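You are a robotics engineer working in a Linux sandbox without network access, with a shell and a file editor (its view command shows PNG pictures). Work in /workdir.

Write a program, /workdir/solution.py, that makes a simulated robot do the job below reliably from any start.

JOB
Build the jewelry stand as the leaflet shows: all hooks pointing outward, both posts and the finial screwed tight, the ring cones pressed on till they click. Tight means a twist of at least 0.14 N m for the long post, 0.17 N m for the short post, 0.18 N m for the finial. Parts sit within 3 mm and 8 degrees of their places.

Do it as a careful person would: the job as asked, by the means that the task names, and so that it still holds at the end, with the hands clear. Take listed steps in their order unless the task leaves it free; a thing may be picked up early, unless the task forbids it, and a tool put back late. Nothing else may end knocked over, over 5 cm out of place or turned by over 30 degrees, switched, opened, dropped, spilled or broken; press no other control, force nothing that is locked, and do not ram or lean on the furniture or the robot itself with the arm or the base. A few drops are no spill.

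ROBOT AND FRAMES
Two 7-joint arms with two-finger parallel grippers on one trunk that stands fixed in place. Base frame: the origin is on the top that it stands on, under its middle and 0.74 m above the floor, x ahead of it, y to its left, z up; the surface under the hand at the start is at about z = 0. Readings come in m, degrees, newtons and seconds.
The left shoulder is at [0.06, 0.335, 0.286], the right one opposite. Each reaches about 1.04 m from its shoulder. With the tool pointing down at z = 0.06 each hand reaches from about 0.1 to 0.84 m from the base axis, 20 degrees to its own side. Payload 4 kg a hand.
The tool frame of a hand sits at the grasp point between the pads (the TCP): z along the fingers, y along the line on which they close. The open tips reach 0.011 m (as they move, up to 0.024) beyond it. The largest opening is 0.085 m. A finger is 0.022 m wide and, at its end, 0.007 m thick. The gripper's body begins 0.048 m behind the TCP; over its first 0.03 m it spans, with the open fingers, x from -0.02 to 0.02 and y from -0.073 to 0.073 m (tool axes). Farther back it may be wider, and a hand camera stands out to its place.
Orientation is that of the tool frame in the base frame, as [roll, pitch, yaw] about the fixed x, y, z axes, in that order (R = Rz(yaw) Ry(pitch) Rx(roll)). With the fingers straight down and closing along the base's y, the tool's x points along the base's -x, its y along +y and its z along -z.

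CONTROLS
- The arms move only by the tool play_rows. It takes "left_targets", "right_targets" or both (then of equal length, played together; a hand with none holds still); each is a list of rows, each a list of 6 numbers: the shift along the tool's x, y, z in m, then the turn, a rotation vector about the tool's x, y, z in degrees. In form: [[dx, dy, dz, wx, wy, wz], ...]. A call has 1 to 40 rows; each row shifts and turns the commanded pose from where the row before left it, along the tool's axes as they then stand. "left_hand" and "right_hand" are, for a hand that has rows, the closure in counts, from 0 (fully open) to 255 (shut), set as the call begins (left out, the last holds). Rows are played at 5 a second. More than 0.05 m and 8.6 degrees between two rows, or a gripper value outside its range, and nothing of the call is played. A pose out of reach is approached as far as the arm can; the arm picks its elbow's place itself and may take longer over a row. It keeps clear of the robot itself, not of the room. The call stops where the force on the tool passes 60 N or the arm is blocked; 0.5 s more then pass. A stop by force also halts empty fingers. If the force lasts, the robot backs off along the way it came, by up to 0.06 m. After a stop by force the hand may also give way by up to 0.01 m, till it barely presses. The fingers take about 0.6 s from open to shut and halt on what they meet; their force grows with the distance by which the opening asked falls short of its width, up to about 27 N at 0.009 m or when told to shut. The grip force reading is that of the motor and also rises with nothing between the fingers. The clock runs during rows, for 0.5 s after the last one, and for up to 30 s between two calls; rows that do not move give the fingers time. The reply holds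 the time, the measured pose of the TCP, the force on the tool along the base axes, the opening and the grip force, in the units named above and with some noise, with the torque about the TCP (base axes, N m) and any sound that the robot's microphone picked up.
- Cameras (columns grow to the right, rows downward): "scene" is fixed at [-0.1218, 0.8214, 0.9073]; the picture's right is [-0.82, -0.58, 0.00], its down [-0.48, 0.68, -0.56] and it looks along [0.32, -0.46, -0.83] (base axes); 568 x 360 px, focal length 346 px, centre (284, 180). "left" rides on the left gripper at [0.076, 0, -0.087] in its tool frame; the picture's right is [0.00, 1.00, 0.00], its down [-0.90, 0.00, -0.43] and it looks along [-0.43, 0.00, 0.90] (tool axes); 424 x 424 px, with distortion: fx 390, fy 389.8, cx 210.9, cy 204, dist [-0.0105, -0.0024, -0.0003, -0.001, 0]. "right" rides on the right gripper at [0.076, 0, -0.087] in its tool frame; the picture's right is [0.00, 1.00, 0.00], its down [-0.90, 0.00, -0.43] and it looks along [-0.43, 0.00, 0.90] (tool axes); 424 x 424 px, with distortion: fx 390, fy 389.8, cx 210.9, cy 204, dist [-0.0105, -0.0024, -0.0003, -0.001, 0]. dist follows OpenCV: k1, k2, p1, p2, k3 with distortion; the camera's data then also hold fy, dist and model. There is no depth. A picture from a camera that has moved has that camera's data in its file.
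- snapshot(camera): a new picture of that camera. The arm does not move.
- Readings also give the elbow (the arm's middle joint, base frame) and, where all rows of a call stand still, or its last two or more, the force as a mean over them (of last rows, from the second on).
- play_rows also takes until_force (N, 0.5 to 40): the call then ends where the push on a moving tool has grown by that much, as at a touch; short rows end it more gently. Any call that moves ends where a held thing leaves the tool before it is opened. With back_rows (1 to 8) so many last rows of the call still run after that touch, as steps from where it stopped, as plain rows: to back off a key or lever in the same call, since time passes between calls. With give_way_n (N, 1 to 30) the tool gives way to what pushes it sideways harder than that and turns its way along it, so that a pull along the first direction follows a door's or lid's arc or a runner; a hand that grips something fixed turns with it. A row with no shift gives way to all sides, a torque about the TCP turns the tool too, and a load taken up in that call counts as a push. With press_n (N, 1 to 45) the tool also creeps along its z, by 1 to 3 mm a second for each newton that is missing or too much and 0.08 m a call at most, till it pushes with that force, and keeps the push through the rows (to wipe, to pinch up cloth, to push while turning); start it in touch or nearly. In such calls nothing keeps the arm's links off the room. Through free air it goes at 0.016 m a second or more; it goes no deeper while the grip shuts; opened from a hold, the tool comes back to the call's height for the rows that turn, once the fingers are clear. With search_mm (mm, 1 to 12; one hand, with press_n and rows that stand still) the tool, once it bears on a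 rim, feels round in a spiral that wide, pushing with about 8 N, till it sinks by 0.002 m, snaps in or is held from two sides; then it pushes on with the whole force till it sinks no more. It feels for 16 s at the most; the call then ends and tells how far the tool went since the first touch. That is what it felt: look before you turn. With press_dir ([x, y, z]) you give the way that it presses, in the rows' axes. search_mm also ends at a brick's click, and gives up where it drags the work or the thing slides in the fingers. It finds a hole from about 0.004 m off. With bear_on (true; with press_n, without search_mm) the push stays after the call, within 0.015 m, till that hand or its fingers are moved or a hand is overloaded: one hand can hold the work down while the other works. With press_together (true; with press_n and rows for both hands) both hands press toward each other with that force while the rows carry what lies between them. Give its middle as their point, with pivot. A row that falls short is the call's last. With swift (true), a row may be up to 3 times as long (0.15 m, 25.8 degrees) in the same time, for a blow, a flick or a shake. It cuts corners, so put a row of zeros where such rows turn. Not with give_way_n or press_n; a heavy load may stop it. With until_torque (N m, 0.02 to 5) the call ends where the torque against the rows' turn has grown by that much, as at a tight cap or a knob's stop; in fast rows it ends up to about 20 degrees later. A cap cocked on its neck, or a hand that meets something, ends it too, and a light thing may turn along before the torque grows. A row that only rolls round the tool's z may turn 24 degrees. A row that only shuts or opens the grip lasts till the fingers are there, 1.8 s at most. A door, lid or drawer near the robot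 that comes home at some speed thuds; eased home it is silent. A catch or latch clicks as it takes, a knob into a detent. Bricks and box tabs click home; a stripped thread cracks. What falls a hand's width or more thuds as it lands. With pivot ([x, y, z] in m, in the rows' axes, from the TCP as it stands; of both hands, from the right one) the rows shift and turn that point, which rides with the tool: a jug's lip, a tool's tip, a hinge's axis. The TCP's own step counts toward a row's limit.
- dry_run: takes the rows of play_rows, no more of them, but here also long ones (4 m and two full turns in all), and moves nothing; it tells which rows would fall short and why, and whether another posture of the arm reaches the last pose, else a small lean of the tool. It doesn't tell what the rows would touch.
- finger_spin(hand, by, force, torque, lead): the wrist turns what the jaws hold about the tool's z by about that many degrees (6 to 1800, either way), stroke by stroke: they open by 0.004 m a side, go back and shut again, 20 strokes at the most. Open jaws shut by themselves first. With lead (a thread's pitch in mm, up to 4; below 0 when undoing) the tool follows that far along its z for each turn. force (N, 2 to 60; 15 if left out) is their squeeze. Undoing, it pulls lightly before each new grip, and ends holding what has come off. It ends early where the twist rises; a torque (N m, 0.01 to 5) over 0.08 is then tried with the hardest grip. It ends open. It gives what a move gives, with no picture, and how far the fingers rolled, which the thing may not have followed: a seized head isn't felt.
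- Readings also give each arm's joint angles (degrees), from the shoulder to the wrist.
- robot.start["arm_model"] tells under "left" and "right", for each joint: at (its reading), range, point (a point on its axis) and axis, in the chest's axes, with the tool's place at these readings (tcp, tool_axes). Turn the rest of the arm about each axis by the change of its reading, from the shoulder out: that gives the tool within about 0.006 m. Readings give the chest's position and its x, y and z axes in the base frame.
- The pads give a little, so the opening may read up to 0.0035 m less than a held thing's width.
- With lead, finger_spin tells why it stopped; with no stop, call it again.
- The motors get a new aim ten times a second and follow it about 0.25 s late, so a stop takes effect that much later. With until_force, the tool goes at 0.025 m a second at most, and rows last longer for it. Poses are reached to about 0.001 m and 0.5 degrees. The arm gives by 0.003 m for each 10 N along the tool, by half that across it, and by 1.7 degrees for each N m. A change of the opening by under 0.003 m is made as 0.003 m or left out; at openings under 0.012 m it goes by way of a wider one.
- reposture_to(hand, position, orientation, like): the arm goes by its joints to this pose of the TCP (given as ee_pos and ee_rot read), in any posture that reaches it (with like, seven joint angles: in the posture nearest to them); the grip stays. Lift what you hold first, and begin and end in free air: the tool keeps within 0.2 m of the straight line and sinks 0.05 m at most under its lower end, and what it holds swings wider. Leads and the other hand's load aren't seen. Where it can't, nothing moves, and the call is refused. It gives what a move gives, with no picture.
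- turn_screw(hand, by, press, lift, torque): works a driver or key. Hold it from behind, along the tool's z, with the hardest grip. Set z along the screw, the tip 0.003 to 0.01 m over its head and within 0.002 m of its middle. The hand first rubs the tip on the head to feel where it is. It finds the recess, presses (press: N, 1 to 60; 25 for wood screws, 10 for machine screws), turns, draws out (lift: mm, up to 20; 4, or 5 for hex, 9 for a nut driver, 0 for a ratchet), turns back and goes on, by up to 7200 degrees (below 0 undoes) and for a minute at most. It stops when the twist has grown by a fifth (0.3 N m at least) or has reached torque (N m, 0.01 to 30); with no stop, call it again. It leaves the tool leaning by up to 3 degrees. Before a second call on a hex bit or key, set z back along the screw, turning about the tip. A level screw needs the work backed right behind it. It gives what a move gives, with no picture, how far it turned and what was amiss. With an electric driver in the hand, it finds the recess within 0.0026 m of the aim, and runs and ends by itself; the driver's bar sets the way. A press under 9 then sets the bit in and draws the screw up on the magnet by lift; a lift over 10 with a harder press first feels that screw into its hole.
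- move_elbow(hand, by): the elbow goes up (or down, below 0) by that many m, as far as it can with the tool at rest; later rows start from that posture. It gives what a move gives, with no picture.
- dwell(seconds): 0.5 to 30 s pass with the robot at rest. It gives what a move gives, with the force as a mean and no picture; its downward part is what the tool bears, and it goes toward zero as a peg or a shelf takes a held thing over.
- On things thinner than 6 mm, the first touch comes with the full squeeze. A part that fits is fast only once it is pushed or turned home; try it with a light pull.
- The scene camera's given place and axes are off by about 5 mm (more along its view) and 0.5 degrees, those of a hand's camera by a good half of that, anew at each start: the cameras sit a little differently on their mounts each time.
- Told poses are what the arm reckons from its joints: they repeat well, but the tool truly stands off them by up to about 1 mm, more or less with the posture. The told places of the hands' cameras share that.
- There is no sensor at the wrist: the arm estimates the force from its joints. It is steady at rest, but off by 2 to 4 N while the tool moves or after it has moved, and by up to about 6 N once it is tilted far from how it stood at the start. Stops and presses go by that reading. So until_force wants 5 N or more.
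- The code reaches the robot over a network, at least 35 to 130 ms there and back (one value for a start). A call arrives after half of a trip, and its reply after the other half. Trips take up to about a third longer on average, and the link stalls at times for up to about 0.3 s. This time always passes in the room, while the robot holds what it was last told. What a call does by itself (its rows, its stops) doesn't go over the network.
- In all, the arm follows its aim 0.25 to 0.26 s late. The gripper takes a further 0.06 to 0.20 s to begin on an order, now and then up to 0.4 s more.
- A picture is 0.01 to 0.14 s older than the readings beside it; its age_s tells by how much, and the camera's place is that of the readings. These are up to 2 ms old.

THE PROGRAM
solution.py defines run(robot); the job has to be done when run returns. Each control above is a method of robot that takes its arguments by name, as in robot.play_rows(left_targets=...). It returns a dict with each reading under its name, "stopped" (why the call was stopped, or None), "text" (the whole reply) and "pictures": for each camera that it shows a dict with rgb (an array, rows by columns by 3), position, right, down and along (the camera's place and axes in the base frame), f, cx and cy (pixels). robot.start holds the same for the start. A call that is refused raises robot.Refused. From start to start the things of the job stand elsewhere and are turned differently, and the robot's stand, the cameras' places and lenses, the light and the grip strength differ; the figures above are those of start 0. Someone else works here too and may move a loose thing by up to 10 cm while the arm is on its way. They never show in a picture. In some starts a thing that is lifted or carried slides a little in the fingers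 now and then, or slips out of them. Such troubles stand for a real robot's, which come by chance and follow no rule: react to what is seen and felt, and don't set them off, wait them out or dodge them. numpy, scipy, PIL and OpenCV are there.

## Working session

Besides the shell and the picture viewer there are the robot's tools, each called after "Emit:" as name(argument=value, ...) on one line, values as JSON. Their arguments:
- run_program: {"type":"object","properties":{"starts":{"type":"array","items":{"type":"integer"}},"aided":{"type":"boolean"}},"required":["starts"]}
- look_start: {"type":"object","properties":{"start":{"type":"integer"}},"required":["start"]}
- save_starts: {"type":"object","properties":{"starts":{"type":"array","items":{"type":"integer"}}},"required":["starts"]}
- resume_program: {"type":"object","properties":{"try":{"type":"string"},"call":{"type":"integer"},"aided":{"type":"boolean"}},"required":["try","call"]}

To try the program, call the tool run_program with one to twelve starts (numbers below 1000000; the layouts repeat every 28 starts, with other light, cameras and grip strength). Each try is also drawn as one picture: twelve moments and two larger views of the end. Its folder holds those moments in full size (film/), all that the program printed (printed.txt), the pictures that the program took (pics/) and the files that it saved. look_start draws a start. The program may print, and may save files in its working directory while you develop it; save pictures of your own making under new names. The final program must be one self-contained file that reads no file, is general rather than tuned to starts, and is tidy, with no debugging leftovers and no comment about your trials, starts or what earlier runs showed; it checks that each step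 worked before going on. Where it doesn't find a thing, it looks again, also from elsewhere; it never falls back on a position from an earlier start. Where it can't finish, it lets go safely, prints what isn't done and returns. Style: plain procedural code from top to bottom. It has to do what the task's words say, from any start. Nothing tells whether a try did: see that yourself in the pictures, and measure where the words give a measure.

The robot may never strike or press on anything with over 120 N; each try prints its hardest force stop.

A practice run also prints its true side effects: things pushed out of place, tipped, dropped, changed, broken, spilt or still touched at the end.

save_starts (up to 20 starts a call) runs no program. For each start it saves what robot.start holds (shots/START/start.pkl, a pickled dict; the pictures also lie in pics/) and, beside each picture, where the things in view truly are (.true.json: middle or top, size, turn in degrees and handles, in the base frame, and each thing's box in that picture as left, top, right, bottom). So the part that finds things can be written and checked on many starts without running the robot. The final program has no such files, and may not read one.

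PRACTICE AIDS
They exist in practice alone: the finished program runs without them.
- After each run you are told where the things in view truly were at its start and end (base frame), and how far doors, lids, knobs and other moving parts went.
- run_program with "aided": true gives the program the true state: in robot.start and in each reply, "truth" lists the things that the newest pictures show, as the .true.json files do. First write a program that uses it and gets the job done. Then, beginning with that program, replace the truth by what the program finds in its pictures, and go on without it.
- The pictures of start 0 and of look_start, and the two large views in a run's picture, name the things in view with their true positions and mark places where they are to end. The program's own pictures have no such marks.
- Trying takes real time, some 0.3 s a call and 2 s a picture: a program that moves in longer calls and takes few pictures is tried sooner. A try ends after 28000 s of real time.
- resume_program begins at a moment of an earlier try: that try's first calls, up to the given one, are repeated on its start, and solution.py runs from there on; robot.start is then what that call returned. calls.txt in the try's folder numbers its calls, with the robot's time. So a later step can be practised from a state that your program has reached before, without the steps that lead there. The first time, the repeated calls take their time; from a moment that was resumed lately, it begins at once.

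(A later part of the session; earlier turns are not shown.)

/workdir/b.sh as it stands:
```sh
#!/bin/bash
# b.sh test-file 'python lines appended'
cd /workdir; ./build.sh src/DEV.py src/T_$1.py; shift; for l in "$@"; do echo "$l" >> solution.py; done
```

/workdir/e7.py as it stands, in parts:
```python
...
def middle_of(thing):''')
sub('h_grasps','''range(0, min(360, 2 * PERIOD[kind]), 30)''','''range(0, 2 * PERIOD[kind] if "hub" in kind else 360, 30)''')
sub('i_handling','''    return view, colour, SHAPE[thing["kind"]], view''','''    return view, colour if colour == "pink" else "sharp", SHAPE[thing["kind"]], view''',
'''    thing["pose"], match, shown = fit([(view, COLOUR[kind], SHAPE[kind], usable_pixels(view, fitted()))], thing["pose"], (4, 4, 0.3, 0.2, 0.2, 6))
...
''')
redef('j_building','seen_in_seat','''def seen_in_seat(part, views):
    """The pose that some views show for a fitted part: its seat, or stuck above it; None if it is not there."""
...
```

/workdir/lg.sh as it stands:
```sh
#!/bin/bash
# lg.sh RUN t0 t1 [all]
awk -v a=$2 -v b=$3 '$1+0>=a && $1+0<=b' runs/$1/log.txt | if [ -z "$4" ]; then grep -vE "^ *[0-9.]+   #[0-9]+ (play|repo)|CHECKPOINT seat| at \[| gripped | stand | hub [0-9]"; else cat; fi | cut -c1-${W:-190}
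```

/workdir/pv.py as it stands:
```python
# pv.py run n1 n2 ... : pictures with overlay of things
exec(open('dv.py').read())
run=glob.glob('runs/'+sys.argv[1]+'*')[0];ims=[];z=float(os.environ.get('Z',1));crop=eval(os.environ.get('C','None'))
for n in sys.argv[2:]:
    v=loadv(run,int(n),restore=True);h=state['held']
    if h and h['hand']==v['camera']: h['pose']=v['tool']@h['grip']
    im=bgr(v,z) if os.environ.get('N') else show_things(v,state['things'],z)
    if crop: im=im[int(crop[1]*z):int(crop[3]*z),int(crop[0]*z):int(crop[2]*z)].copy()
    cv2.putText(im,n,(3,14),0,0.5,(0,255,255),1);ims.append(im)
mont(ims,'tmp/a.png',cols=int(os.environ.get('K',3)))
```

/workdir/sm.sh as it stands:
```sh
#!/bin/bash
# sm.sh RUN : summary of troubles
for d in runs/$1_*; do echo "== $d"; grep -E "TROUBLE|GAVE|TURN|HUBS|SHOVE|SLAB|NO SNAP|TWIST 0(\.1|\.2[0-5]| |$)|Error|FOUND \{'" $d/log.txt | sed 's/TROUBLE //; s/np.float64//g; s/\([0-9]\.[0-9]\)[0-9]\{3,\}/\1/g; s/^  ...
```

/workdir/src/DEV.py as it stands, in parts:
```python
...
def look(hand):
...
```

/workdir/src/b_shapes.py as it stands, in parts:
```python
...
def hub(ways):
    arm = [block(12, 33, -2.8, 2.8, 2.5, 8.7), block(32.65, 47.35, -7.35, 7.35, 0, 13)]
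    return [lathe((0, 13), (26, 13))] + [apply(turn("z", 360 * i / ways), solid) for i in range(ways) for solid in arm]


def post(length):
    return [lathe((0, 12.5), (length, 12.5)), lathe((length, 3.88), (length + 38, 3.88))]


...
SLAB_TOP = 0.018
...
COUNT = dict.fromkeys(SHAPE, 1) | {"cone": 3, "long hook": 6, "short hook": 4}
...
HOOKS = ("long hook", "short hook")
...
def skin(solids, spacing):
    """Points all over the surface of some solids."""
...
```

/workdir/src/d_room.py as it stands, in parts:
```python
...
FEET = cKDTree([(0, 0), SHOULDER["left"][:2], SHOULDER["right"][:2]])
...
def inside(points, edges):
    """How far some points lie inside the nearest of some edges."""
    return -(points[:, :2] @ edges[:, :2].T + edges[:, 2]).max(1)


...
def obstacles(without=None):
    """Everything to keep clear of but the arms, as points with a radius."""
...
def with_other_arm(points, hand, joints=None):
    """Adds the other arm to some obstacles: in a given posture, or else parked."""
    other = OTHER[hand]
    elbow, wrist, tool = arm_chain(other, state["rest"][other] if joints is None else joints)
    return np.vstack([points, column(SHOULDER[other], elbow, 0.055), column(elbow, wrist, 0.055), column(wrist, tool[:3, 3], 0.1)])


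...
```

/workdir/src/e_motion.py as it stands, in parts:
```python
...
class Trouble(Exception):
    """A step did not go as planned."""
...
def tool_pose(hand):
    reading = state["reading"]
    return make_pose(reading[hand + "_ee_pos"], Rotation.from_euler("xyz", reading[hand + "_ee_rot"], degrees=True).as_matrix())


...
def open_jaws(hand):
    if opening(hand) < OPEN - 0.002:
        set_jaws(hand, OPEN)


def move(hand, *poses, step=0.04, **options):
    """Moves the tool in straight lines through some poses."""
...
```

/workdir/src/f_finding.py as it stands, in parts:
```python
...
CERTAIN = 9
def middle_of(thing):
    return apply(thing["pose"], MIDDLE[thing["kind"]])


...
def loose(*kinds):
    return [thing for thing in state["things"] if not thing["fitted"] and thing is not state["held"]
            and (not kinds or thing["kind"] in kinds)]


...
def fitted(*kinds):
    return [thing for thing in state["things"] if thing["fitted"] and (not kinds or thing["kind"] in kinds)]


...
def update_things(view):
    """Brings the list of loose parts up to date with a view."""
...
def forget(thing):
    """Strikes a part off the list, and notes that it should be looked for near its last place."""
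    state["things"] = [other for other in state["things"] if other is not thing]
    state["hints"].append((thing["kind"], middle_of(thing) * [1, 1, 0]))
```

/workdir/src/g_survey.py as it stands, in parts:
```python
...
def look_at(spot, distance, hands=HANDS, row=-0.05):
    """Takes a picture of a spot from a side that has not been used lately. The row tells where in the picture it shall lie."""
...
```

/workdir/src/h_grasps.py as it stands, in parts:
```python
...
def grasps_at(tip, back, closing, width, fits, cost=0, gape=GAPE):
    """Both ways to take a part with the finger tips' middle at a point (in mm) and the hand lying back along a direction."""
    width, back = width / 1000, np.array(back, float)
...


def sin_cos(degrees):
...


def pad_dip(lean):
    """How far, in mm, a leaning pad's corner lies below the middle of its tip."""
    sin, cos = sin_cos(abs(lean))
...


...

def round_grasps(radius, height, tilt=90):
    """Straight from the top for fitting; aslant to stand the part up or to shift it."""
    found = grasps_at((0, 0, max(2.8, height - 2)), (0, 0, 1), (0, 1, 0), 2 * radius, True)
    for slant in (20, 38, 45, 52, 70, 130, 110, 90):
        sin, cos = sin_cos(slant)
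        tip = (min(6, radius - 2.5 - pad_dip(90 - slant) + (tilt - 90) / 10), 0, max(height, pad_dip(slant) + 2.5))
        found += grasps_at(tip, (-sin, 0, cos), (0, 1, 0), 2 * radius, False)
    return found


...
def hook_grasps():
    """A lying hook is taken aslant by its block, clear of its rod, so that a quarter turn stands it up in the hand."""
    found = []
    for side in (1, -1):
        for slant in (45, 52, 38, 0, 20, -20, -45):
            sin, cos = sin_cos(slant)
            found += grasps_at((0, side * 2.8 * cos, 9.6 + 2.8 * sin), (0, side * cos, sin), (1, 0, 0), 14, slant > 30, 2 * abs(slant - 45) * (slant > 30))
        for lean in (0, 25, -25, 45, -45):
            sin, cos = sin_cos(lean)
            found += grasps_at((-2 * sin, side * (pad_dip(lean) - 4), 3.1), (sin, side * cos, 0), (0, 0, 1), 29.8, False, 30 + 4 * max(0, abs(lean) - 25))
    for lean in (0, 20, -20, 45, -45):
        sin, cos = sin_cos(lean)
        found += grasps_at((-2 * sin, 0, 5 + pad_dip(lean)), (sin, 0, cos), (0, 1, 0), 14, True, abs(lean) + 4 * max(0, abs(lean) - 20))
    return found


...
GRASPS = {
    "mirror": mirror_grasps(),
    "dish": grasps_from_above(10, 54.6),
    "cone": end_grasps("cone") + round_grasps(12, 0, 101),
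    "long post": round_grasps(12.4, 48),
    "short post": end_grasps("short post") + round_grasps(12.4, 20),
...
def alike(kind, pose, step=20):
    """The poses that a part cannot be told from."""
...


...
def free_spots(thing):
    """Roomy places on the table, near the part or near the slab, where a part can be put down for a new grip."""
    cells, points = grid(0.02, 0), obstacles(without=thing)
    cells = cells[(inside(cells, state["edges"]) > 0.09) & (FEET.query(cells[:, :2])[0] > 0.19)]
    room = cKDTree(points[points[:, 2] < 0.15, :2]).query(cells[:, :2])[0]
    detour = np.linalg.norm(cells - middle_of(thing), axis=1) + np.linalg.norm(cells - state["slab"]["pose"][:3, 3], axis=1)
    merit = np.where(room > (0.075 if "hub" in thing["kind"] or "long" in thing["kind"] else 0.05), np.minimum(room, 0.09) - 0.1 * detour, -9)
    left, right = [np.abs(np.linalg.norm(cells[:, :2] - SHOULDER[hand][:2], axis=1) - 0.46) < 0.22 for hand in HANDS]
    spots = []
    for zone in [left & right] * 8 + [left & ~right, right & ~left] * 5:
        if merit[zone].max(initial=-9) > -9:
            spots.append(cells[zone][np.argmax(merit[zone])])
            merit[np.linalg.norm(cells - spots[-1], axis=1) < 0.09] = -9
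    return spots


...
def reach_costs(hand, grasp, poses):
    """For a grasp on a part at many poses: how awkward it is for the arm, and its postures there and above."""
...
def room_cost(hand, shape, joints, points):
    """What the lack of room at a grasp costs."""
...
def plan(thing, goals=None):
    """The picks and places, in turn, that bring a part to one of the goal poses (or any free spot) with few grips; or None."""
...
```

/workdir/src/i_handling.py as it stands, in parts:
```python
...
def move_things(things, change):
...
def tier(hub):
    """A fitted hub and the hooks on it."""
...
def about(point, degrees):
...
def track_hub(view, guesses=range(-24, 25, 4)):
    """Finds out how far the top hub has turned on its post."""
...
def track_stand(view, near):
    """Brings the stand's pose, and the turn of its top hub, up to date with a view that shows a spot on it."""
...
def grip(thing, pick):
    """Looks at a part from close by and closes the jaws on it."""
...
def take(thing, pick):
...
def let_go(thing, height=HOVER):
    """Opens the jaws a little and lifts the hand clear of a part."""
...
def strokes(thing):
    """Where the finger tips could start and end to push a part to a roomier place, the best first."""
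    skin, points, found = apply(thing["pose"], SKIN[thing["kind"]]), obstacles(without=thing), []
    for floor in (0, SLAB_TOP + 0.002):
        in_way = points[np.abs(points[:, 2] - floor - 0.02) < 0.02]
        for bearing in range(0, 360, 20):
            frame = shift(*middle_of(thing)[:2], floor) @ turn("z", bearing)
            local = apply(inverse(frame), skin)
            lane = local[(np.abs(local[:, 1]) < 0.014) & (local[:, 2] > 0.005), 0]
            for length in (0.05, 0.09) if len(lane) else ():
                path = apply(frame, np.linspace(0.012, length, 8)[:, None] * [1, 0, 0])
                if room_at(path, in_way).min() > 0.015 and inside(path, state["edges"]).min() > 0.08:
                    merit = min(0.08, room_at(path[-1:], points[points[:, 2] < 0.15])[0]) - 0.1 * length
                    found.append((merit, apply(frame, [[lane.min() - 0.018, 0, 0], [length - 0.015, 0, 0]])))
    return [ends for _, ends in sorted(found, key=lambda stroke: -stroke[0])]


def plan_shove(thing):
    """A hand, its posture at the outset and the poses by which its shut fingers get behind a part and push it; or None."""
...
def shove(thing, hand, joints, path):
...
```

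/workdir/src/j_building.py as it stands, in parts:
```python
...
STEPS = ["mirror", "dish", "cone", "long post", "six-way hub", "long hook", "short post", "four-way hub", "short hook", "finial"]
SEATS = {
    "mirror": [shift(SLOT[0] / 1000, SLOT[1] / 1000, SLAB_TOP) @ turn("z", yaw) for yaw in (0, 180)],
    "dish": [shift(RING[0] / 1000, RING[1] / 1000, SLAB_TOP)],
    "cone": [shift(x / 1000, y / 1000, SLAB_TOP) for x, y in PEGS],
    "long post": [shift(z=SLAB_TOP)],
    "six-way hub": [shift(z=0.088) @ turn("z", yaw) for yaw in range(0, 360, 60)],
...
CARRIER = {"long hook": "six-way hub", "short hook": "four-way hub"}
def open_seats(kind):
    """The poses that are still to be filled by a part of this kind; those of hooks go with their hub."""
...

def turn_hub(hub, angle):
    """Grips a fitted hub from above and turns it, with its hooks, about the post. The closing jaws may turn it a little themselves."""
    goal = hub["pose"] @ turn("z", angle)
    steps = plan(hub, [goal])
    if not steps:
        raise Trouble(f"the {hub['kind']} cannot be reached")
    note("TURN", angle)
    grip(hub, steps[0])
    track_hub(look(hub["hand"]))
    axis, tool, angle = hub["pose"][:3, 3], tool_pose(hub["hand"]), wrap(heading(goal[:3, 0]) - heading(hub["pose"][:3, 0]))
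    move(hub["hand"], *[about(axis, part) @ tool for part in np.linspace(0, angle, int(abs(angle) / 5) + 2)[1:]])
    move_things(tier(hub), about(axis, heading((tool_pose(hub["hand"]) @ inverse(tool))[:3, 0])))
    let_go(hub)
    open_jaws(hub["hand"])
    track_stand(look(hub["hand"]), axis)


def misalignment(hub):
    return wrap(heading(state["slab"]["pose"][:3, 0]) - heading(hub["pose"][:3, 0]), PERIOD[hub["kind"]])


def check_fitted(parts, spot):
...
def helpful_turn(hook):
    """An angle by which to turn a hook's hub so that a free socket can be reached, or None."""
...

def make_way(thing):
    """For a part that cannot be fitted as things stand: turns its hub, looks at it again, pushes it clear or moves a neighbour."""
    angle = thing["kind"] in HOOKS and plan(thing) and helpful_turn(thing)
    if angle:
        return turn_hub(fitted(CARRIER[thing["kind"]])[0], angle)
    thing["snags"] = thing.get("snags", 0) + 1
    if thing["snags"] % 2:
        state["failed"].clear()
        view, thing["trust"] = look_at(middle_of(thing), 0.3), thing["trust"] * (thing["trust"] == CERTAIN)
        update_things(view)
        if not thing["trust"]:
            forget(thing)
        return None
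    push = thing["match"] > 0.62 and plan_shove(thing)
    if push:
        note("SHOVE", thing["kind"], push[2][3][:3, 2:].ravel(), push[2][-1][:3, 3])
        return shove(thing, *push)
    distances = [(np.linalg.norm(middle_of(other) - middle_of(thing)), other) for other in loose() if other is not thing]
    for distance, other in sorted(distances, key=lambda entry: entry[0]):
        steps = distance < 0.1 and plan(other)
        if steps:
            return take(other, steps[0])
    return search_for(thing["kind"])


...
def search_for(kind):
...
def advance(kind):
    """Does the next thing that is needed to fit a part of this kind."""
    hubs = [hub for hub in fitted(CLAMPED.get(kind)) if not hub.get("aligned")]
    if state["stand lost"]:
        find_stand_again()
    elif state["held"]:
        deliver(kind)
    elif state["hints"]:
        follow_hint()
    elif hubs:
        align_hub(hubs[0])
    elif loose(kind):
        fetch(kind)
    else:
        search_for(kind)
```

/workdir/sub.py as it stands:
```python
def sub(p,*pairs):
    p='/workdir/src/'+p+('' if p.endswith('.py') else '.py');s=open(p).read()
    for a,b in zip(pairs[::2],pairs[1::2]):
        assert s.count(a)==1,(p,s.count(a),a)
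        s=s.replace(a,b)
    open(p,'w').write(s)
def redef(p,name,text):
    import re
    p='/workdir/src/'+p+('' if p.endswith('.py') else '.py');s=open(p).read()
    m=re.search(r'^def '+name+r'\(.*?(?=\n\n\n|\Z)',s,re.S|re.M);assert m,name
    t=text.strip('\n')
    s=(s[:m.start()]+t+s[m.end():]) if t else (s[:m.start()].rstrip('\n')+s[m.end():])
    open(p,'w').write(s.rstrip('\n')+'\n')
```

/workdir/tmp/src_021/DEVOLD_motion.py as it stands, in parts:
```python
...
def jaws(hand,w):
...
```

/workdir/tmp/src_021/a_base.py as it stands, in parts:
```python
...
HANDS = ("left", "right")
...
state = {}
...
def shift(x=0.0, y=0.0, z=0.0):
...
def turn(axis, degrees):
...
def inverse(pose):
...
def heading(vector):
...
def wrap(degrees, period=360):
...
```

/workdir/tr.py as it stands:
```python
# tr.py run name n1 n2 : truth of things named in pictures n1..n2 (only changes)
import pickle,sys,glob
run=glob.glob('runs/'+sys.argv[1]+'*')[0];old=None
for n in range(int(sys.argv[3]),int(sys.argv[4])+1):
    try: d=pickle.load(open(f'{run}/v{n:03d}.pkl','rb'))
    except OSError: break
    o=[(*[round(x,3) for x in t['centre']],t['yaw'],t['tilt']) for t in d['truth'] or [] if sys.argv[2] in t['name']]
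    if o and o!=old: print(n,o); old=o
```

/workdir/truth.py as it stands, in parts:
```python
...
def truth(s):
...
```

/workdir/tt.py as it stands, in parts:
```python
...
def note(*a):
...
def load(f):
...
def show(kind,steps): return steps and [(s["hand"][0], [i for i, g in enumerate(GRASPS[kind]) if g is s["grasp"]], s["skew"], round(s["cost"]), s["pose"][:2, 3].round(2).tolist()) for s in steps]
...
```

View /workdir/tmp/a.png

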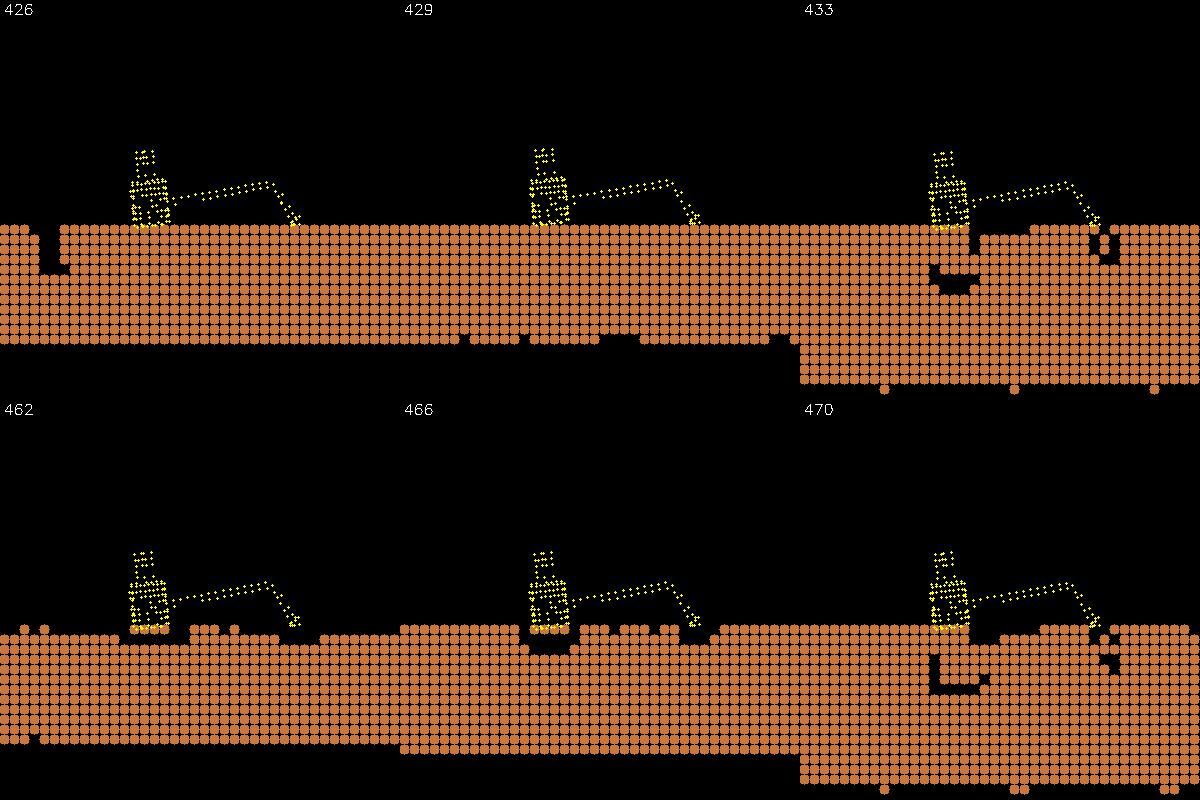

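```bash
cd /workdir && cp -r src src_025 && python - <<'E'
from sub import *
sub('h_grasps','''        for lean in (0, 25, -25, 45, -45):
            sin, cos = sin_cos(lean)
            found += grasps_at((-2 * sin, side''','''        for slant in (0, 25, -25):
            sin, cos = sin_cos(slant)
            found += grasps_at((0, side * (pad_dip(slant) + 2), 2), (0, side * cos, sin), (1, 0, 0), 14, False, 250)
        for lean in (0, 25, -25, 45, -45):
            sin, cos = sin_cos(lean)
            found += grasps_at((-2 * sin, side''',
'''def round_grasps(radius, height, tilt=90):
    """Straight from the top for fitting; aslant to stand the part up or to shift it."""''','''def round_grasps(radius, height, tilt=90, most_slant=0):
    """From the top for fitting; aslant to stand the part up or to shift it."""''',
'''(0, 1, 0), 2 * radius, False)
    return found''','''(0, 1, 0), 2 * radius, slant <= most_slant, 900 * (slant <= most_slant))
    return found''',
'round_grasps(12, 0, 101)','round_grasps(12, 0, 101, 20)',
'''    cells = cells[(inside(cells, state["edges"]) > 0.09) & (FEET.query(cells[:, :2])[0] > 0.19)]
    room = cKDTree(points[points[:, 2] < 0.15, :2]).query(cells[:, :2])[0]
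    detour = np.linalg.norm(cells - middle_of(thing), axis=1) + np.linalg.norm(cells - state["slab"]["pose"][:3, 3], axis=1)
''','''    cells = cells[(inside(cells, state["edges"]) > 0.09) & (FEET.query(cells[:, :2])[0] > 0.19)]
    room, from_post = cKDTree(points[points[:, 2] < 0.15, :2]).query(cells[:, :2])[0], np.linalg.norm(cells - state["slab"]["pose"][:3, 3], axis=1)
    room[from_post < 0.18] = 0
    detour = np.linalg.norm(cells - middle_of(thing), axis=1) + from_post
''')
sub('i_handling','''    for floor in (0, SLAB_TOP + 0.002):
        in_way''','''    for floor in (0, SLAB_TOP + 0.002)[:1 + (skin[:, 2].max() > SLAB_TOP + 0.012)]:
        in_way''')
redef('j_building','turn_hub','''
def turn_hub(hub, angle):
    """Grips a fitted hub from above and turns it, with its hooks, about the post. It is watched, as it may slip in the jaws."""
    goal = hub["pose"] @ turn("z", angle)
    steps = plan(hub, [goal])
    if not steps:
        raise Trouble(f"the {hub['kind']} cannot be reached")
    note("TURN", angle)
    grip(hub, steps[0])
    hand, axis = hub["hand"], hub["pose"][:3, 3]
    for _ in range(4):
        track_hub(look(hand))
        tool, angle = tool_pose(hand), wrap(heading(goal[:3, 0]) - heading(hub["pose"][:3, 0]))
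        if abs(angle) < 0.8:
            break
        move(hand, *[about(axis, part) @ tool for part in np.linspace(0, angle, int(abs(angle) / 5) + 2)[1:]])
        move_things(tier(hub), about(axis, heading((tool_pose(hand) @ inverse(tool))[:3, 0])))
    let_go(hub)
    open_jaws(hand)
    track_stand(look(hand), axis)
''')
redef('j_building','make_way','''
def pick_cost(thing, things):
    """How hard it would be to pick up a part if only some given things were about."""
    actual, state["things"] = state["things"], things
    steps = plan(thing)
    state["things"] = actual
    return steps[0]["cost"] + steps[0]["grasp"]["cost"] if steps else np.inf


def cramped_part():
    """A loose part that the growing stand would box in before its turn has come, and the pick that takes it away; or None."""
    slab = state["slab"]["pose"]
    for thing in loose():
        if thing.get("rescues", 0) < 2 and np.linalg.norm(middle_of(thing) - slab[:3, 3]) < 0.25:
            kinds = STEPS[:STEPS.index(thing["kind"]) + (COUNT[thing["kind"]] > 1)]
            stand = [{"kind": kind, "pose": slab @ seat, "fitted": True} for kind in kinds for seat in SEATS[kind][:COUNT[kind]]]
            later = pick_cost(thing, state["things"] + stand)
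            steps = later > 150 and later > pick_cost(thing, state["things"]) + 100 and plan(thing)
            thing["rescues"] = thing.get("rescues", 0) + (1 if steps else 2)
            if steps:
                note("RESCUE", thing["kind"], middle_of(thing), later, steps[0]["cost"])
                return thing, steps[0]
    return None


def make_way(thing):
    """For a part that cannot be fitted as things stand: turns its hub, looks at it again, moves a neighbour or pushes it clear."""
    angle = thing["kind"] in HOOKS and plan(thing) and helpful_turn(thing)
    if angle:
        return turn_hub(fitted(CARRIER[thing["kind"]])[0], angle)
    thing["snags"] = thing.get("snags", 0) + 1
    if thing["snags"] % 2:
        state["failed"].clear()
        view, thing["trust"] = look_at(middle_of(thing), 0.3), thing["trust"] * (thing["trust"] == CERTAIN)
        update_things(view)
        if not thing["trust"]:
            forget(thing)
        return None
    if pick_cost(thing, fitted() + [thing]) < np.inf:
        distances = [(np.linalg.norm(middle_of(other) - middle_of(thing)), other) for other in loose() if other is not thing]
        for distance, other in sorted(distances, key=lambda entry: entry[0]):
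            steps = distance < 0.12 and plan(other)
            if steps:
                note("NEIGHBOUR", other["kind"])
                return take(other, steps[0])
    push = thing["match"] > 0.62 and plan_shove(thing)
    if push:
        note("SHOVE", thing["kind"], push[2][3][:3, 2:].ravel(), push[2][-1][:3, 3])
        return shove(thing, *push)
    return search_for(thing["kind"])
''')
sub('j_building','''    elif hubs:
        align_hub''','''    elif cramped := cramped_part():
        take(*cramped)
    elif hubs:
        align_hub''')
E
cat > t42.py <<'E'
exec(open('tt.py').read())
# seat reach for all layouts
load('runs/025_start10/c0426.pkl')
state['leaflet']=np.zeros((0,3));state['clutter'][:]=False;state['failed']=[];state['held']=None
state['walls']=np.array([[1,0,-2.]])
for s in range(28):
    T=[t for t in truth(s) if t['name']=='marble slab']
    if not T: print(s,'no slab');continue
    t=T[0];yaw=t.get('turn',t.get('yaw_deg',None))
    if yaw is None: print(t);break
    slab=shift(*t['centre'][:2])@turn('z',yaw)
    state['slab']={'kind':'slab','pose':slab,'fitted':True};state['things']=[state['slab']];out=[]
    state['rest']={'left':np.array([60,0,0,70,0,100,0]),'right':np.array([-60,0,0,70,0,100,0])}
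    for kind in STEPS:
        for seat in SEATS[kind][:COUNT[kind]]:
            goals=[slab@x for x in SEATS[kind]] if COUNT[kind]==1 else [slab@seat]
            poses=np.array([p for g in goals for p in alike(kind,g)]);best=np.inf
            for h in HANDS:
                pts=with_other_arm(obstacles(),h)
                opts=[(c[k]+g['cost'],g,j[k]) for g in GRASPS[kind] if g['fits'] for c,j in [reach_costs(h,g,poses)] for k in np.flatnonzero(np.isfinite(c))]
                for c,g,j in sorted(opts,key=lambda o:o[0])[:40]:
                    if c>best: break
                    best=min(best,c+room_cost(h,g['shape'],j,pts))
            if best>330: out.append((kind,np.round((slab@seat)[:2,3],2).tolist(),round(best) if best<1e9 else 'INF'))
            state['things'].append({'kind':kind,'pose':slab@seat,'fitted':True})
    print(s,t['centre'][:2],yaw,out,flush=True)
E
python t42.py
```

```text
{'name': 'marble slab', 'centre': [0.29, 0.25, 0.016], 'size': [0.3, 0.14, 0.032], 'yaw': -90.0, 'tilt': 0, 'foot_top_z': [0.0, 0.032], 'box': [250, -18, 433, 94]}
```

```bash
cd /workdir && sed -i "s/t.get('turn',t.get('yaw_deg',None))/t['yaw']/" t42.py && python t42.py
```

```text
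0 [0.29, 0.25] -90.0 []
1 [0.29, 0.25] -90.0 []
2 [0.285, -0.148] -90.0 []
3 [0.356, 0.068] 4.0 []
4 [0.29, 0.25] -90.0 []
5 [0.277, 0.046] -93.0 []
6 [0.29, 0.05] -90.0 []
7 [0.24, 0.1] -90.0 []
8 [0.29, -0.25] -90.0 [('cone', [0.29, -0.38], 1009)]
9 [0.29, -0.15] -90.0 []
10 [0.24, 0.0] -90.0 []
11 [0.31, -0.055] -90.0 []
12 [0.29, 0.35] -90.0 []
13 [0.382, 0.254] -135.0 []
14 [0.304, -0.148] -89.0 []
15 [0.289, 0.26] -90.0 []
16 [0.29, -0.05] -90.0 []
17 [0.29, 0.35] -90.0 []
18 [0.311, -0.243] -88.0 []
19 [0.24, 0.1] -90.0 []
20 [0.299, -0.149] -89.0 []
21 [0.214, -0.065] 94.0 []
22 [0.29, 0.05] -90.0 []
23 [0.254, 0.061] 90.0 []
24 [0.29, -0.35] -90.0 [('cone', [0.25, -0.44], 1022)]
25 [0.279, -0.053] -91.0 []
26 [0.248, -0.248] -94.0 [('cone', [0.24, -0.37], 1009)]
27 [0.29, -0.05] -90.0 []
```

```bash
cd /workdir && cat > t43.py <<'E'
exec(open('tt.py').read())
def note(*a): print('   ',*a)
for run in sorted(glob.glob('runs/02[45]_*')):
    load(sorted(glob.glob(run+'/c*.pkl'))[0]);t0=time.time();print(run)
    while (c:=cramped_part()): c[0]['rescues']=2
    print('   ',round(time.time()-t0,1),'s')
load('runs/025_start10/c0426.pkl');state['failed']=[]
for t in loose('long hook'): print(show('long hook',plan(t,open_seats('long hook'))))
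load('runs/025_start10/c0470.pkl');state['failed']=[]
for t in loose('long hook'): print(show('long hook',plan(t,open_seats('long hook'))))
load('runs/025_start8/c0165.pkl');state['failed']=[]
for t in loose('cone'): print(show('cone',plan(t,open_seats('cone'))))
load('runs/025_start2/c0198.pkl');state['failed']=[]
for t in loose('cone'): print(show('cone',plan(t,open_seats('cone'))),pick_cost(t,fitted()+[t]))
E
python t43.py
```

```text
runs/024_start2
    1.5 s
runs/024_start22
    RESCUE short hook [0.4036 0.1599 0.007 ] 185.14729509867777 3.4658964127427088
    2.2 s
runs/024_start3
    0.6 s
runs/024_start4
    RESCUE short hook [0.1552 0.3459 0.007 ] inf 276.11547143954795
    1.9 s
runs/024_start7
    1.3 s
runs/024_start9
    1.2 s
runs/025_start10
    RESCUE finial [0.1144 0.0144 0.0133] inf 354.5189948357033
    1.9 s
runs/025_start2
    1.5 s
runs/025_start4
    RESCUE short hook [0.1554 0.3458 0.007 ] inf 200.74762043158898
    2.2 s
runs/025_start5
    1.2 s
runs/025_start6
    RESCUE finial [ 0.4326 -0.0473  0.0133] 479.35838871505246 145.12927733235435
    2.7 s
runs/025_start8
    RESCUE long hook [ 0.1721 -0.2126  0.007 ] inf 5.448984078734158
    1.6 s
[('r', [18], 0, 164, [0.31, -0.31]), ('r', [18], 0, 14, [0.38, -0.33]), ('l', [2], 0, 23, [0.38, -0.33]), ('l', [2], 0, 113, [0.24, 0.04])]
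[('r', [18], 0, 101, [0.31, -0.31]), ('r', [18], 0, 12, [0.38, -0.39]), ('l', [2], 0, 30, [0.38, -0.39]), ('l', [2], 0, 113, [0.24, 0.04])]
[('r', [13], 0, 216, [0.29, -0.24]), ('r', [13], 0, 29, [0.42, -0.03]), ('l', [2], 0, 45, [0.42, -0.03]), ('l', [2], 0, 113, [0.24, 0.04])]
[('r', [26], 0, 105, [0.45, -0.64]), ('r', [26], 0, 1, [0.63, -0.64]), ('r', [14], 0, 84, [0.63, -0.64]), ('r', [14], 0, 0, [0.2, -0.58]), ('r', [12], 0, 0, [0.2, -0.58]), ('r', [12], 0, 117, [0.29, -0.38])]
None 432.37056572648544
```

```bash
cd /workdir && ./lg.sh 025_start5 112 175 | grep -v CHECKP| cut -c1-170; ./lg.sh 025_start5 1045 1240 | grep -vE "CHECKP|picture" | cut -c1-200;  ./lg.sh 025_start2 105 160 | grep -v CHECKP| cut -c1-170; ./lg.sh 025_start6 120 185 | grep -v CHECKP| cut -c1-170
```

```text
  112.2   #56 picture 21 right
  112.2 sits mirror 0.9504 0.5018 stuck 0.9728 [ 0.0012 -0.     -0.0002] 0.8296
  112.2 PLAN dish [('r', [0], 0, 7, [0.18, 0.28]), ('r', [0], 0, 13, [0.25, 0.16])]
  114.9   #58 picture 22 right
  114.9 spot dish 0.8112 1.0 [0.185  0.277  0.0002]
  125.5 PLAN dish [('r', [0], 0, 18, [0.18, 0.28]), ('r', [0], 0, 13, [0.25, 0.16])]
  133.6   #67 picture 23 right
  133.6 TROUBLE the dish is not where it was
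  133.6 PLAN dish [('r', [0], 0, 37, [0.14, 0.24]), ('r', [0], 0, 13, [0.25, 0.16])]
  141.0   #72 picture 24 right
  141.0 spot dish 0.0863 1.0 [0.1433 0.2411 0.0001]
  143.0   #74 picture 25 right
  147.3   #76 picture 26 right
  147.3 EXAMINED dish 0.8436 [0.4466 0.1446 0.8264 0.2336 0.3431 0.0201]
  147.3 TROUBLE the dish does not look as expected
  149.5   #78 picture 27 right
  149.5 TROUBLE there was no way to fit a dish
  149.5 SHOVE dish [-0.      0.1795  0.      0.268  -1.      0.046 ] [0.0922 0.1947 0.046 ]
  166.3 TROUBLE there was no way to fit a dish
  171.3   #87 picture 28 right
  171.3 PLAN dish [('r', [0], 0, 24, [0.15, 0.23]), ('r', [0], 0, 13, [0.25, 0.16])]
 1052.2 sits long hook 0.8516 0.8289 stuck 0.8562 [0.0004 0.0002 0.0042] 3.6719
 1060.6 TROUBLE there was no way to fit a long hook
 1066.8 TROUBLE there was no way to fit a long hook
 1122.3 TROUBLE a long hook was missing
 1136.1 TROUBLE there was no way to fit a long hook
 1189.7 TROUBLE a long hook was missing
 1201.9 TROUBLE there was no way to fit a long hook
 1201.9 PLAN long hook [('r', [1], 0, 128, [0.12, -0.44]), ('r', [1], 0, 187, [0.32, 0.06])]
 1204.4 spot long hook 0.9008 1.0 [ 0.1173 -0.4358  0.0072]
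 1221.0 grip long hook 0.8588 [-0.0003  0.     -0.0002] 0.4611
 1231.6 sits long hook 0.9408 0.8306 stuck 0.9026 [-0.      0.      0.0023] 1.7956
 1235.0 sits long hook 0.6944 0.5047 stuck 0.8442 [ 0.0007 -0.0001  0.0023] 2.8025
 1235.0 sits long hook 0.6854 0.7355 stuck 0.8614 [0.0002 0.0004 0.0057] 14.0832
 1235.0 sits long hook 0.9167 0.8318 stuck 0.8438 [ 0.0006 -0.      0.0019] 1.6407
 1235.0 sits long hook 0.9238 0.7886 stuck 0.9439 [ 0.0009 -0.0009  0.0029] 1.4808
 1235.0 sits long hook 0.9381 0.814 stuck 0.9204 [ 0.0002 -0.0006  0.0016] 1.103
 1235.0 sits long hook 0.971 0.4692 stuck 0.9508 [ 0.0009 -0.0009  0.0097] 10.8785
 1235.0 ALIGN 12.0013
 1235.0 TURN 12.0013
  108.8   #48 picture 21 right
  108.8 spot mirror 0.9416 1.0 [0.3171 0.069  0.    ]
  118.6   #54 picture 22 right
  118.6 grip mirror 0.9359 [-0.     -0.0001 -0.0005] 0.0404
  129.2   #61 picture 23 right
  129.2 sits mirror 0.4679 0.773 stuck 0.7206 [-0.0002  0.      0.0029] 4.501
  131.1   #63 picture 24 right
  131.1 sits mirror 0.415 0.8014 stuck 0.7025 [-0.      0.0002  0.0016] 3.3216
  131.1 TROUBLE the mirror did not stay in its seat
  135.8   #65 picture 25 right
  135.8 PLAN mirror [('r', [1], 0, 13, [0.33, -0.05]), ('r', [1], 0, 13, [0.33, -0.05])]
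  142.4   #67 picture 26 right
  142.4 spot mirror 0.9725 0.4577 [ 0.3338 -0.0486  0.018 ]
  151.3   #73 picture 27 right
  151.3 grip mirror 0.9795 [-0.0003 -0.     -0.0004] 0.1198
  122.6   #56 picture 22 right
  122.6 grip mirror 0.8649 [-0.0004 -0.0002 -0.0001] 0.2304
  150.2   #64 picture 23 right
  150.2 sits mirror 0.314 0.6787 stuck 0.3316 [0.0002 0.0002 0.0026] 6.3999
  152.1   #66 picture 24 right
  152.1 sits mirror 0.3354 0.6859 stuck 0.6121 [ 0.0017 -0.0002  0.0038] 6.061
  152.1 TROUBLE the mirror is stuck above its seat
  152.1 PLAN mirror [('r', [1], 0, 89, [0.34, 0.15]), ('r', [1], 0, 10, [0.34, 0.15])]
  154.0   #68 picture 25 right
  154.0 spot mirror 0.8084 0.4516 [0.3367 0.1515 0.0216]
  164.5   #74 picture 26 right
  164.5 grip mirror 0.8828 [ 0.0001 -0.0001  0.0012] 4.6991
```

```bash
cd /workdir && python tr.py 025_start2 "two-sided mirror" 20 32; python tr.py 025_start6 "two-sided mirror" 20 32; ./lg.sh 025_start6 120 152 all | cut -c1-200 | grep -v " hub \| stand "; ./lg.sh 025_start2 118 131 all | cut -c1-200 | grep -v " hub \| stand "; python tr.py 025_start5 "earring dish" 20 32; K=4 python pv.py 025_start5 22 23 24 26
```

```text
20 [(0.318, 0.07, 0.041, -101.0, 0)]
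22 [(0.33, -0.045, 0.119, -90.0, 0)]
23 [(0.332, -0.048, 0.059, -90.0, 3)]
27 [(0.329, -0.048, 0.119, -90.0, 0)]
28 [(0.331, -0.047, 0.059, -90.0, 0)]
20 [(0.351, 0.276, 0.041, -94.0, 0)]
22 [(0.337, 0.149, 0.119, -90.0, 0)]
23 [(0.333, 0.15, 0.059, -90.0, 4)]
26 [(0.337, 0.148, 0.115, -90.0, 1)]
27 [(0.337, 0.15, 0.059, -90.0, 0)]
  120.2   #54 play_r r  [0.3509, 0.276, 0.1382] F [-2.4, -1.0, -3.6] w 0.008  
  120.2 CHECKPOINT mirror 54
  122.6   #55 repost r  [0.337, 0.1496, 0.1563] F [0.4, 0.2, -1.7] w 0.008 1.0 
  122.6   #56 picture 22 right
  122.6 grip mirror 0.8649 [-0.0004 -0.0002 -0.0001] 0.2304
  122.6 CHECKPOINT seat 56
  124.0   #57 play_r r  [0.3358, 0.1506, 0.1237] F [-1.8, -0.2, -1.2] w 0.008  
  125.4   #58 play_r r {'uforce': 8} [0.3361, 0.1509, 0.1136] F [-1.8, 0.7, -0.3] w 0.008  
  127.8   #59 play_r r {'uforce': 7} [0.3363, 0.151, 0.1076] F [-0.2, 1.3, -1.0] w 0.008  ['stopped in row 9 (right hand): FORCE; ']
  127.8 at [ 0.     -0.0003  0.0116]
  127.8 at [ 0.     -0.0003  0.0116]
  145.5   #60 play_r r {'press_n': 8, 'search_mm': 3} [0.3332, 0.1503, 0.096] F [6.1, -3.0, 7.0] w 0.008  ['the right tool went since the first touch: [-0.003, -0.0009, -0.0006]']
  145.5 at [-0.001  -0.0003  0.    ]
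  145.5 at [-0.001  -0.0003  0.    ]
  147.1   #61 play_r r {'hand': 201} [0.3337, 0.1501, 0.0959] F [-0.8, 0.3, -1.5] w 0.0181  
  148.9   #62 play_r r  [0.3277, 0.1521, 0.15] F [-2.2, 0.5, -3.0] w 0.0181  
  150.2   #63 play_r r {'hand': 0} [0.3277, 0.152, 0.1496] F [-2.3, 0.7, -3.2] w 0.0847  
  150.2   #64 picture 23 right
  150.2 sits mirror 0.314 0.6787 stuck 0.3316 [0.0002 0.0002 0.0026] 6.3999
  118.6   #53 repost r  [0.3301, -0.0454, 0.1561] F [-0.6, -0.1, -0.6] w 0.008 2.0 
  118.6   #54 picture 22 right
  118.6 grip mirror 0.9359 [-0.     -0.0001 -0.0005] 0.0404
  118.6 CHECKPOINT seat 54
  120.0   #55 play_r r  [0.3295, -0.049, 0.1225] F [0.0, 0.5, 2.0] w 0.008  
  121.4   #56 play_r r {'uforce': 8} [0.3302, -0.0479, 0.113] F [-0.3, -0.8, 0.5] w 0.008  
  125.0   #57 play_r r {'uforce': 7} [0.3305, -0.0484, 0.0957] F [-0.8, -2.0, 1.4] w 0.008  ['stopped in row 14 (right hand): FORCE; ']
  125.0 at [ 0.0007 -0.0002  0.0007]
  125.0 at [ 0.0007 -0.0002  0.0007]
  126.0   #58 play_r r {'hand': 201} [0.3304, -0.0484, 0.0956] F [-1.1, -2.7, 1.5] w 0.0182  
  127.8   #59 play_r r  [0.3303, -0.0483, 0.1557] F [-0.3, -0.1, -0.6] w 0.0182  
  129.2   #60 play_r r {'hand': 0} [0.3303, -0.0482, 0.1557] F [-0.4, -0.2, -0.8] w 0.0851  
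  129.2   #61 picture 23 right
  129.2 sits mirror 0.4679 0.773 stuck 0.7206 [-0.0002  0.      0.0029] 4.501
20 [(0.185, 0.278, 0.013, 24.0, 0)]
23 [(0.151, 0.243, 0.024, -9.0, 69)]
28 [(0.151, 0.23, 0.013, 16.0, 0)]
30 [(0.256, 0.156, 0.092, 41.0, 0)]
31 [(0.255, 0.155, 0.031, 41.0, 0)]
```

View /workdir/tmp/a.png

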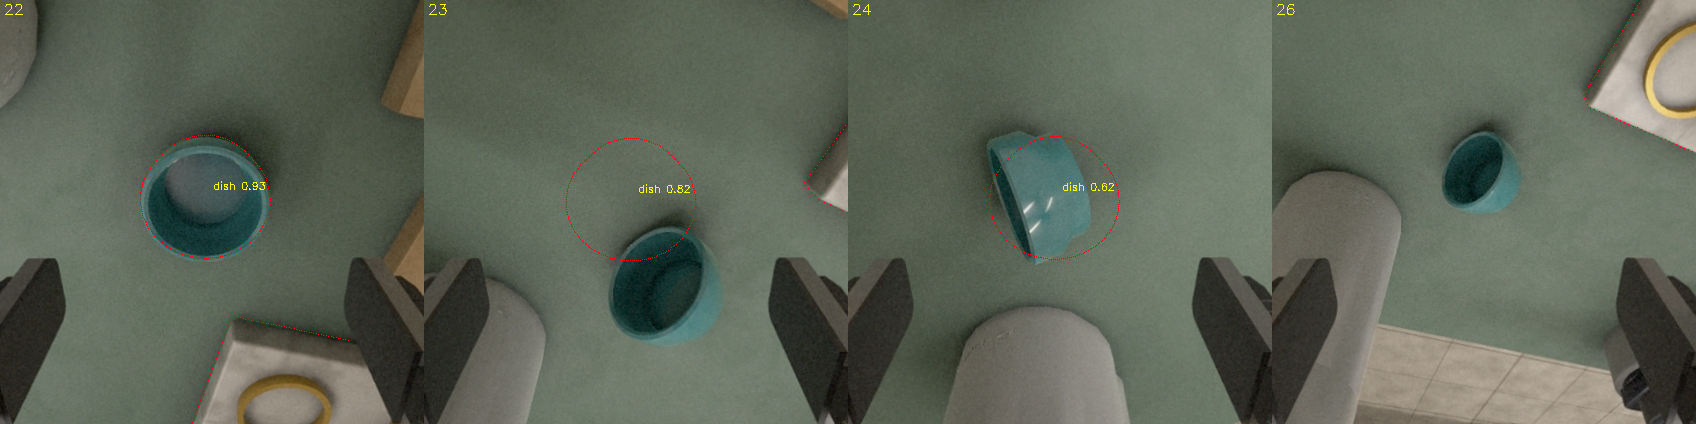

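```bash
cd /workdir && ./lg.sh 025_start5 112 134 all | cut -c1-220 | grep -v " hub \| stand "; grep -h -A0 "gripped .* 0.0546" runs/02[345]_*/log.txt
```

```text
  112.2   #55 play_r r {'hand': 0} [0.3288, 0.1429, 0.153] F [0.1, 0.1, 0.4] w 0.0853  
  112.2   #56 picture 21 right
  112.2 sits mirror 0.9504 0.5018 stuck 0.9728 [ 0.0012 -0.     -0.0002] 0.8296
  112.2 CHECKPOINT dish 56
  112.2 PLAN dish [('r', [0], 0, 7, [0.18, 0.28]), ('r', [0], 0, 13, [0.25, 0.16])]
  114.9   #57 repost r  [0.1857, 0.2785, 0.0897] F [1.1, -0.7, -0.2] w 0.085 1.0 
  114.9   #58 picture 22 right
  114.9 spot dish 0.8112 1.0 [0.185  0.277  0.0002]
  118.7   #59 play_r r {'hand': 62} [0.1841, 0.2778, 0.0597] F [0.6, -2.2, 0.3] w 0.0648  
  121.0   #60 play_r r {'uforce': 10} [0.1853, 0.2772, 0.0302] F [1.3, -1.7, 0.3] w 0.0652  
  122.4   #61 play_r r {'hand': 255} [0.1849, 0.2779, 0.0324] F [1.4, -1.7, 3.5] w 0.0  
  122.4 gripped 0.0 0.0546 [ 0.0008  0.0001 -0.0027]
  123.8   #62 play_r r {'hand': 62} [0.1851, 0.2767, 0.03] F [1.3, -1.2, 0.5] w 0.0641  
  125.5   #63 play_r r  [0.1849, 0.2768, 0.0898] F [-0.1, -0.9, 0.0] w 0.0641  
  125.5 TROUBLE the dish was not gripped well
  125.5 CHECKPOINT dish 63
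  125.5 PLAN dish [('r', [0], 0, 18, [0.18, 0.28]), ('r', [0], 0, 13, [0.25, 0.16])]
  130.4   #64 repost r  [0.1607, 0.1615, 0.296] F [1.0, -0.3, 0.8] w 0.0641 1.0 
  132.6   #65 repost r  [0.1855, 0.2777, 0.09] F [1.0, -0.3, 1.2] w 0.0641 1.0 
  133.6   #66 play_r r {'hand': 0} [0.1855, 0.2775, 0.0897] F [0.9, -0.6, 1.3] w 0.0853  
  133.6   #67 picture 23 right
  133.6 TROUBLE the dish is not where it was
  133.6 CHECKPOINT dish 67
  133.6 CHECKPOINT dish 67
  133.6 PLAN dish [('r', [0], 0, 37, [0.14, 0.24]), ('r', [0], 0, 13, [0.25, 0.16])]
  127.7 gripped 0.0529 0.0546 [-0.0006 -0.0001  0.0002]
--
  142.7 gripped 0.0536 0.0546 [0.0003 0.0003 0.0002]
--
  124.4 gripped 0.0533 0.0546 [ 0.0001  0.0003 -0.0004]
--
  139.3 gripped 0.054 0.0546 [ 0.0007 -0.0004 -0.0001]
--
  134.7 gripped 0.0537 0.0546 [-0.0001  0.0006 -0.0003]
--
  141.5 gripped 0.0536 0.0546 [ 0.0001  0.0002 -0.0005]
--
  145.6 gripped 0.0528 0.0546 [-0.0007  0.0001 -0.0002]
--
  181.0 gripped 0.0521 0.0546 [ 0.0001  0.0005 -0.0005]
--
  140.2 gripped 0.0541 0.0546 [-0.0003 -0.0002 -0.0001]
--
  150.9 gripped 0.0541 0.0546 [-0.0001  0.0002 -0.0004]
--
  155.2 gripped 0.0522 0.0546 [-0.0002 -0.0001 -0.0003]
--
  135.8 gripped 0.0537 0.0546 [ 0.0003 -0.0001  0.0003]
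--
  148.8 gripped 0.0529 0.0546 [ 0.0001  0.0002 -0.0004]
--
  175.2 gripped 0.0524 0.0546 [-0.0005 -0.0003  0.0006]
--
  165.1 gripped 0.0541 0.0546 [ 0.0004 -0.0001 -0.0013]
--
  122.4 gripped 0.0 0.0546 [ 0.0008  0.0001 -0.0027]
--
  183.3 gripped 0.0526 0.0546 [ 0.0009  0.     -0.0005]
--
  210.3 gripped 0.0536 0.0546 [-0.0007 -0.0004 -0.0002]
--
  142.2 gripped 0.0536 0.0546 [ 0.0014  0.0003 -0.0002]
```

```bash
cd /workdir && ./b.sh a && python -c "
import solution" ; rm -f log.txt; sed -i 's/TROUBLE|GAVE|TURN|HUBS|SHOVE/TROUBLE|GAVE|TURN|RESCUE|NEIGHB|HUBS|SHOVE/' sm.sh
```

```text
2071 solution.py
```

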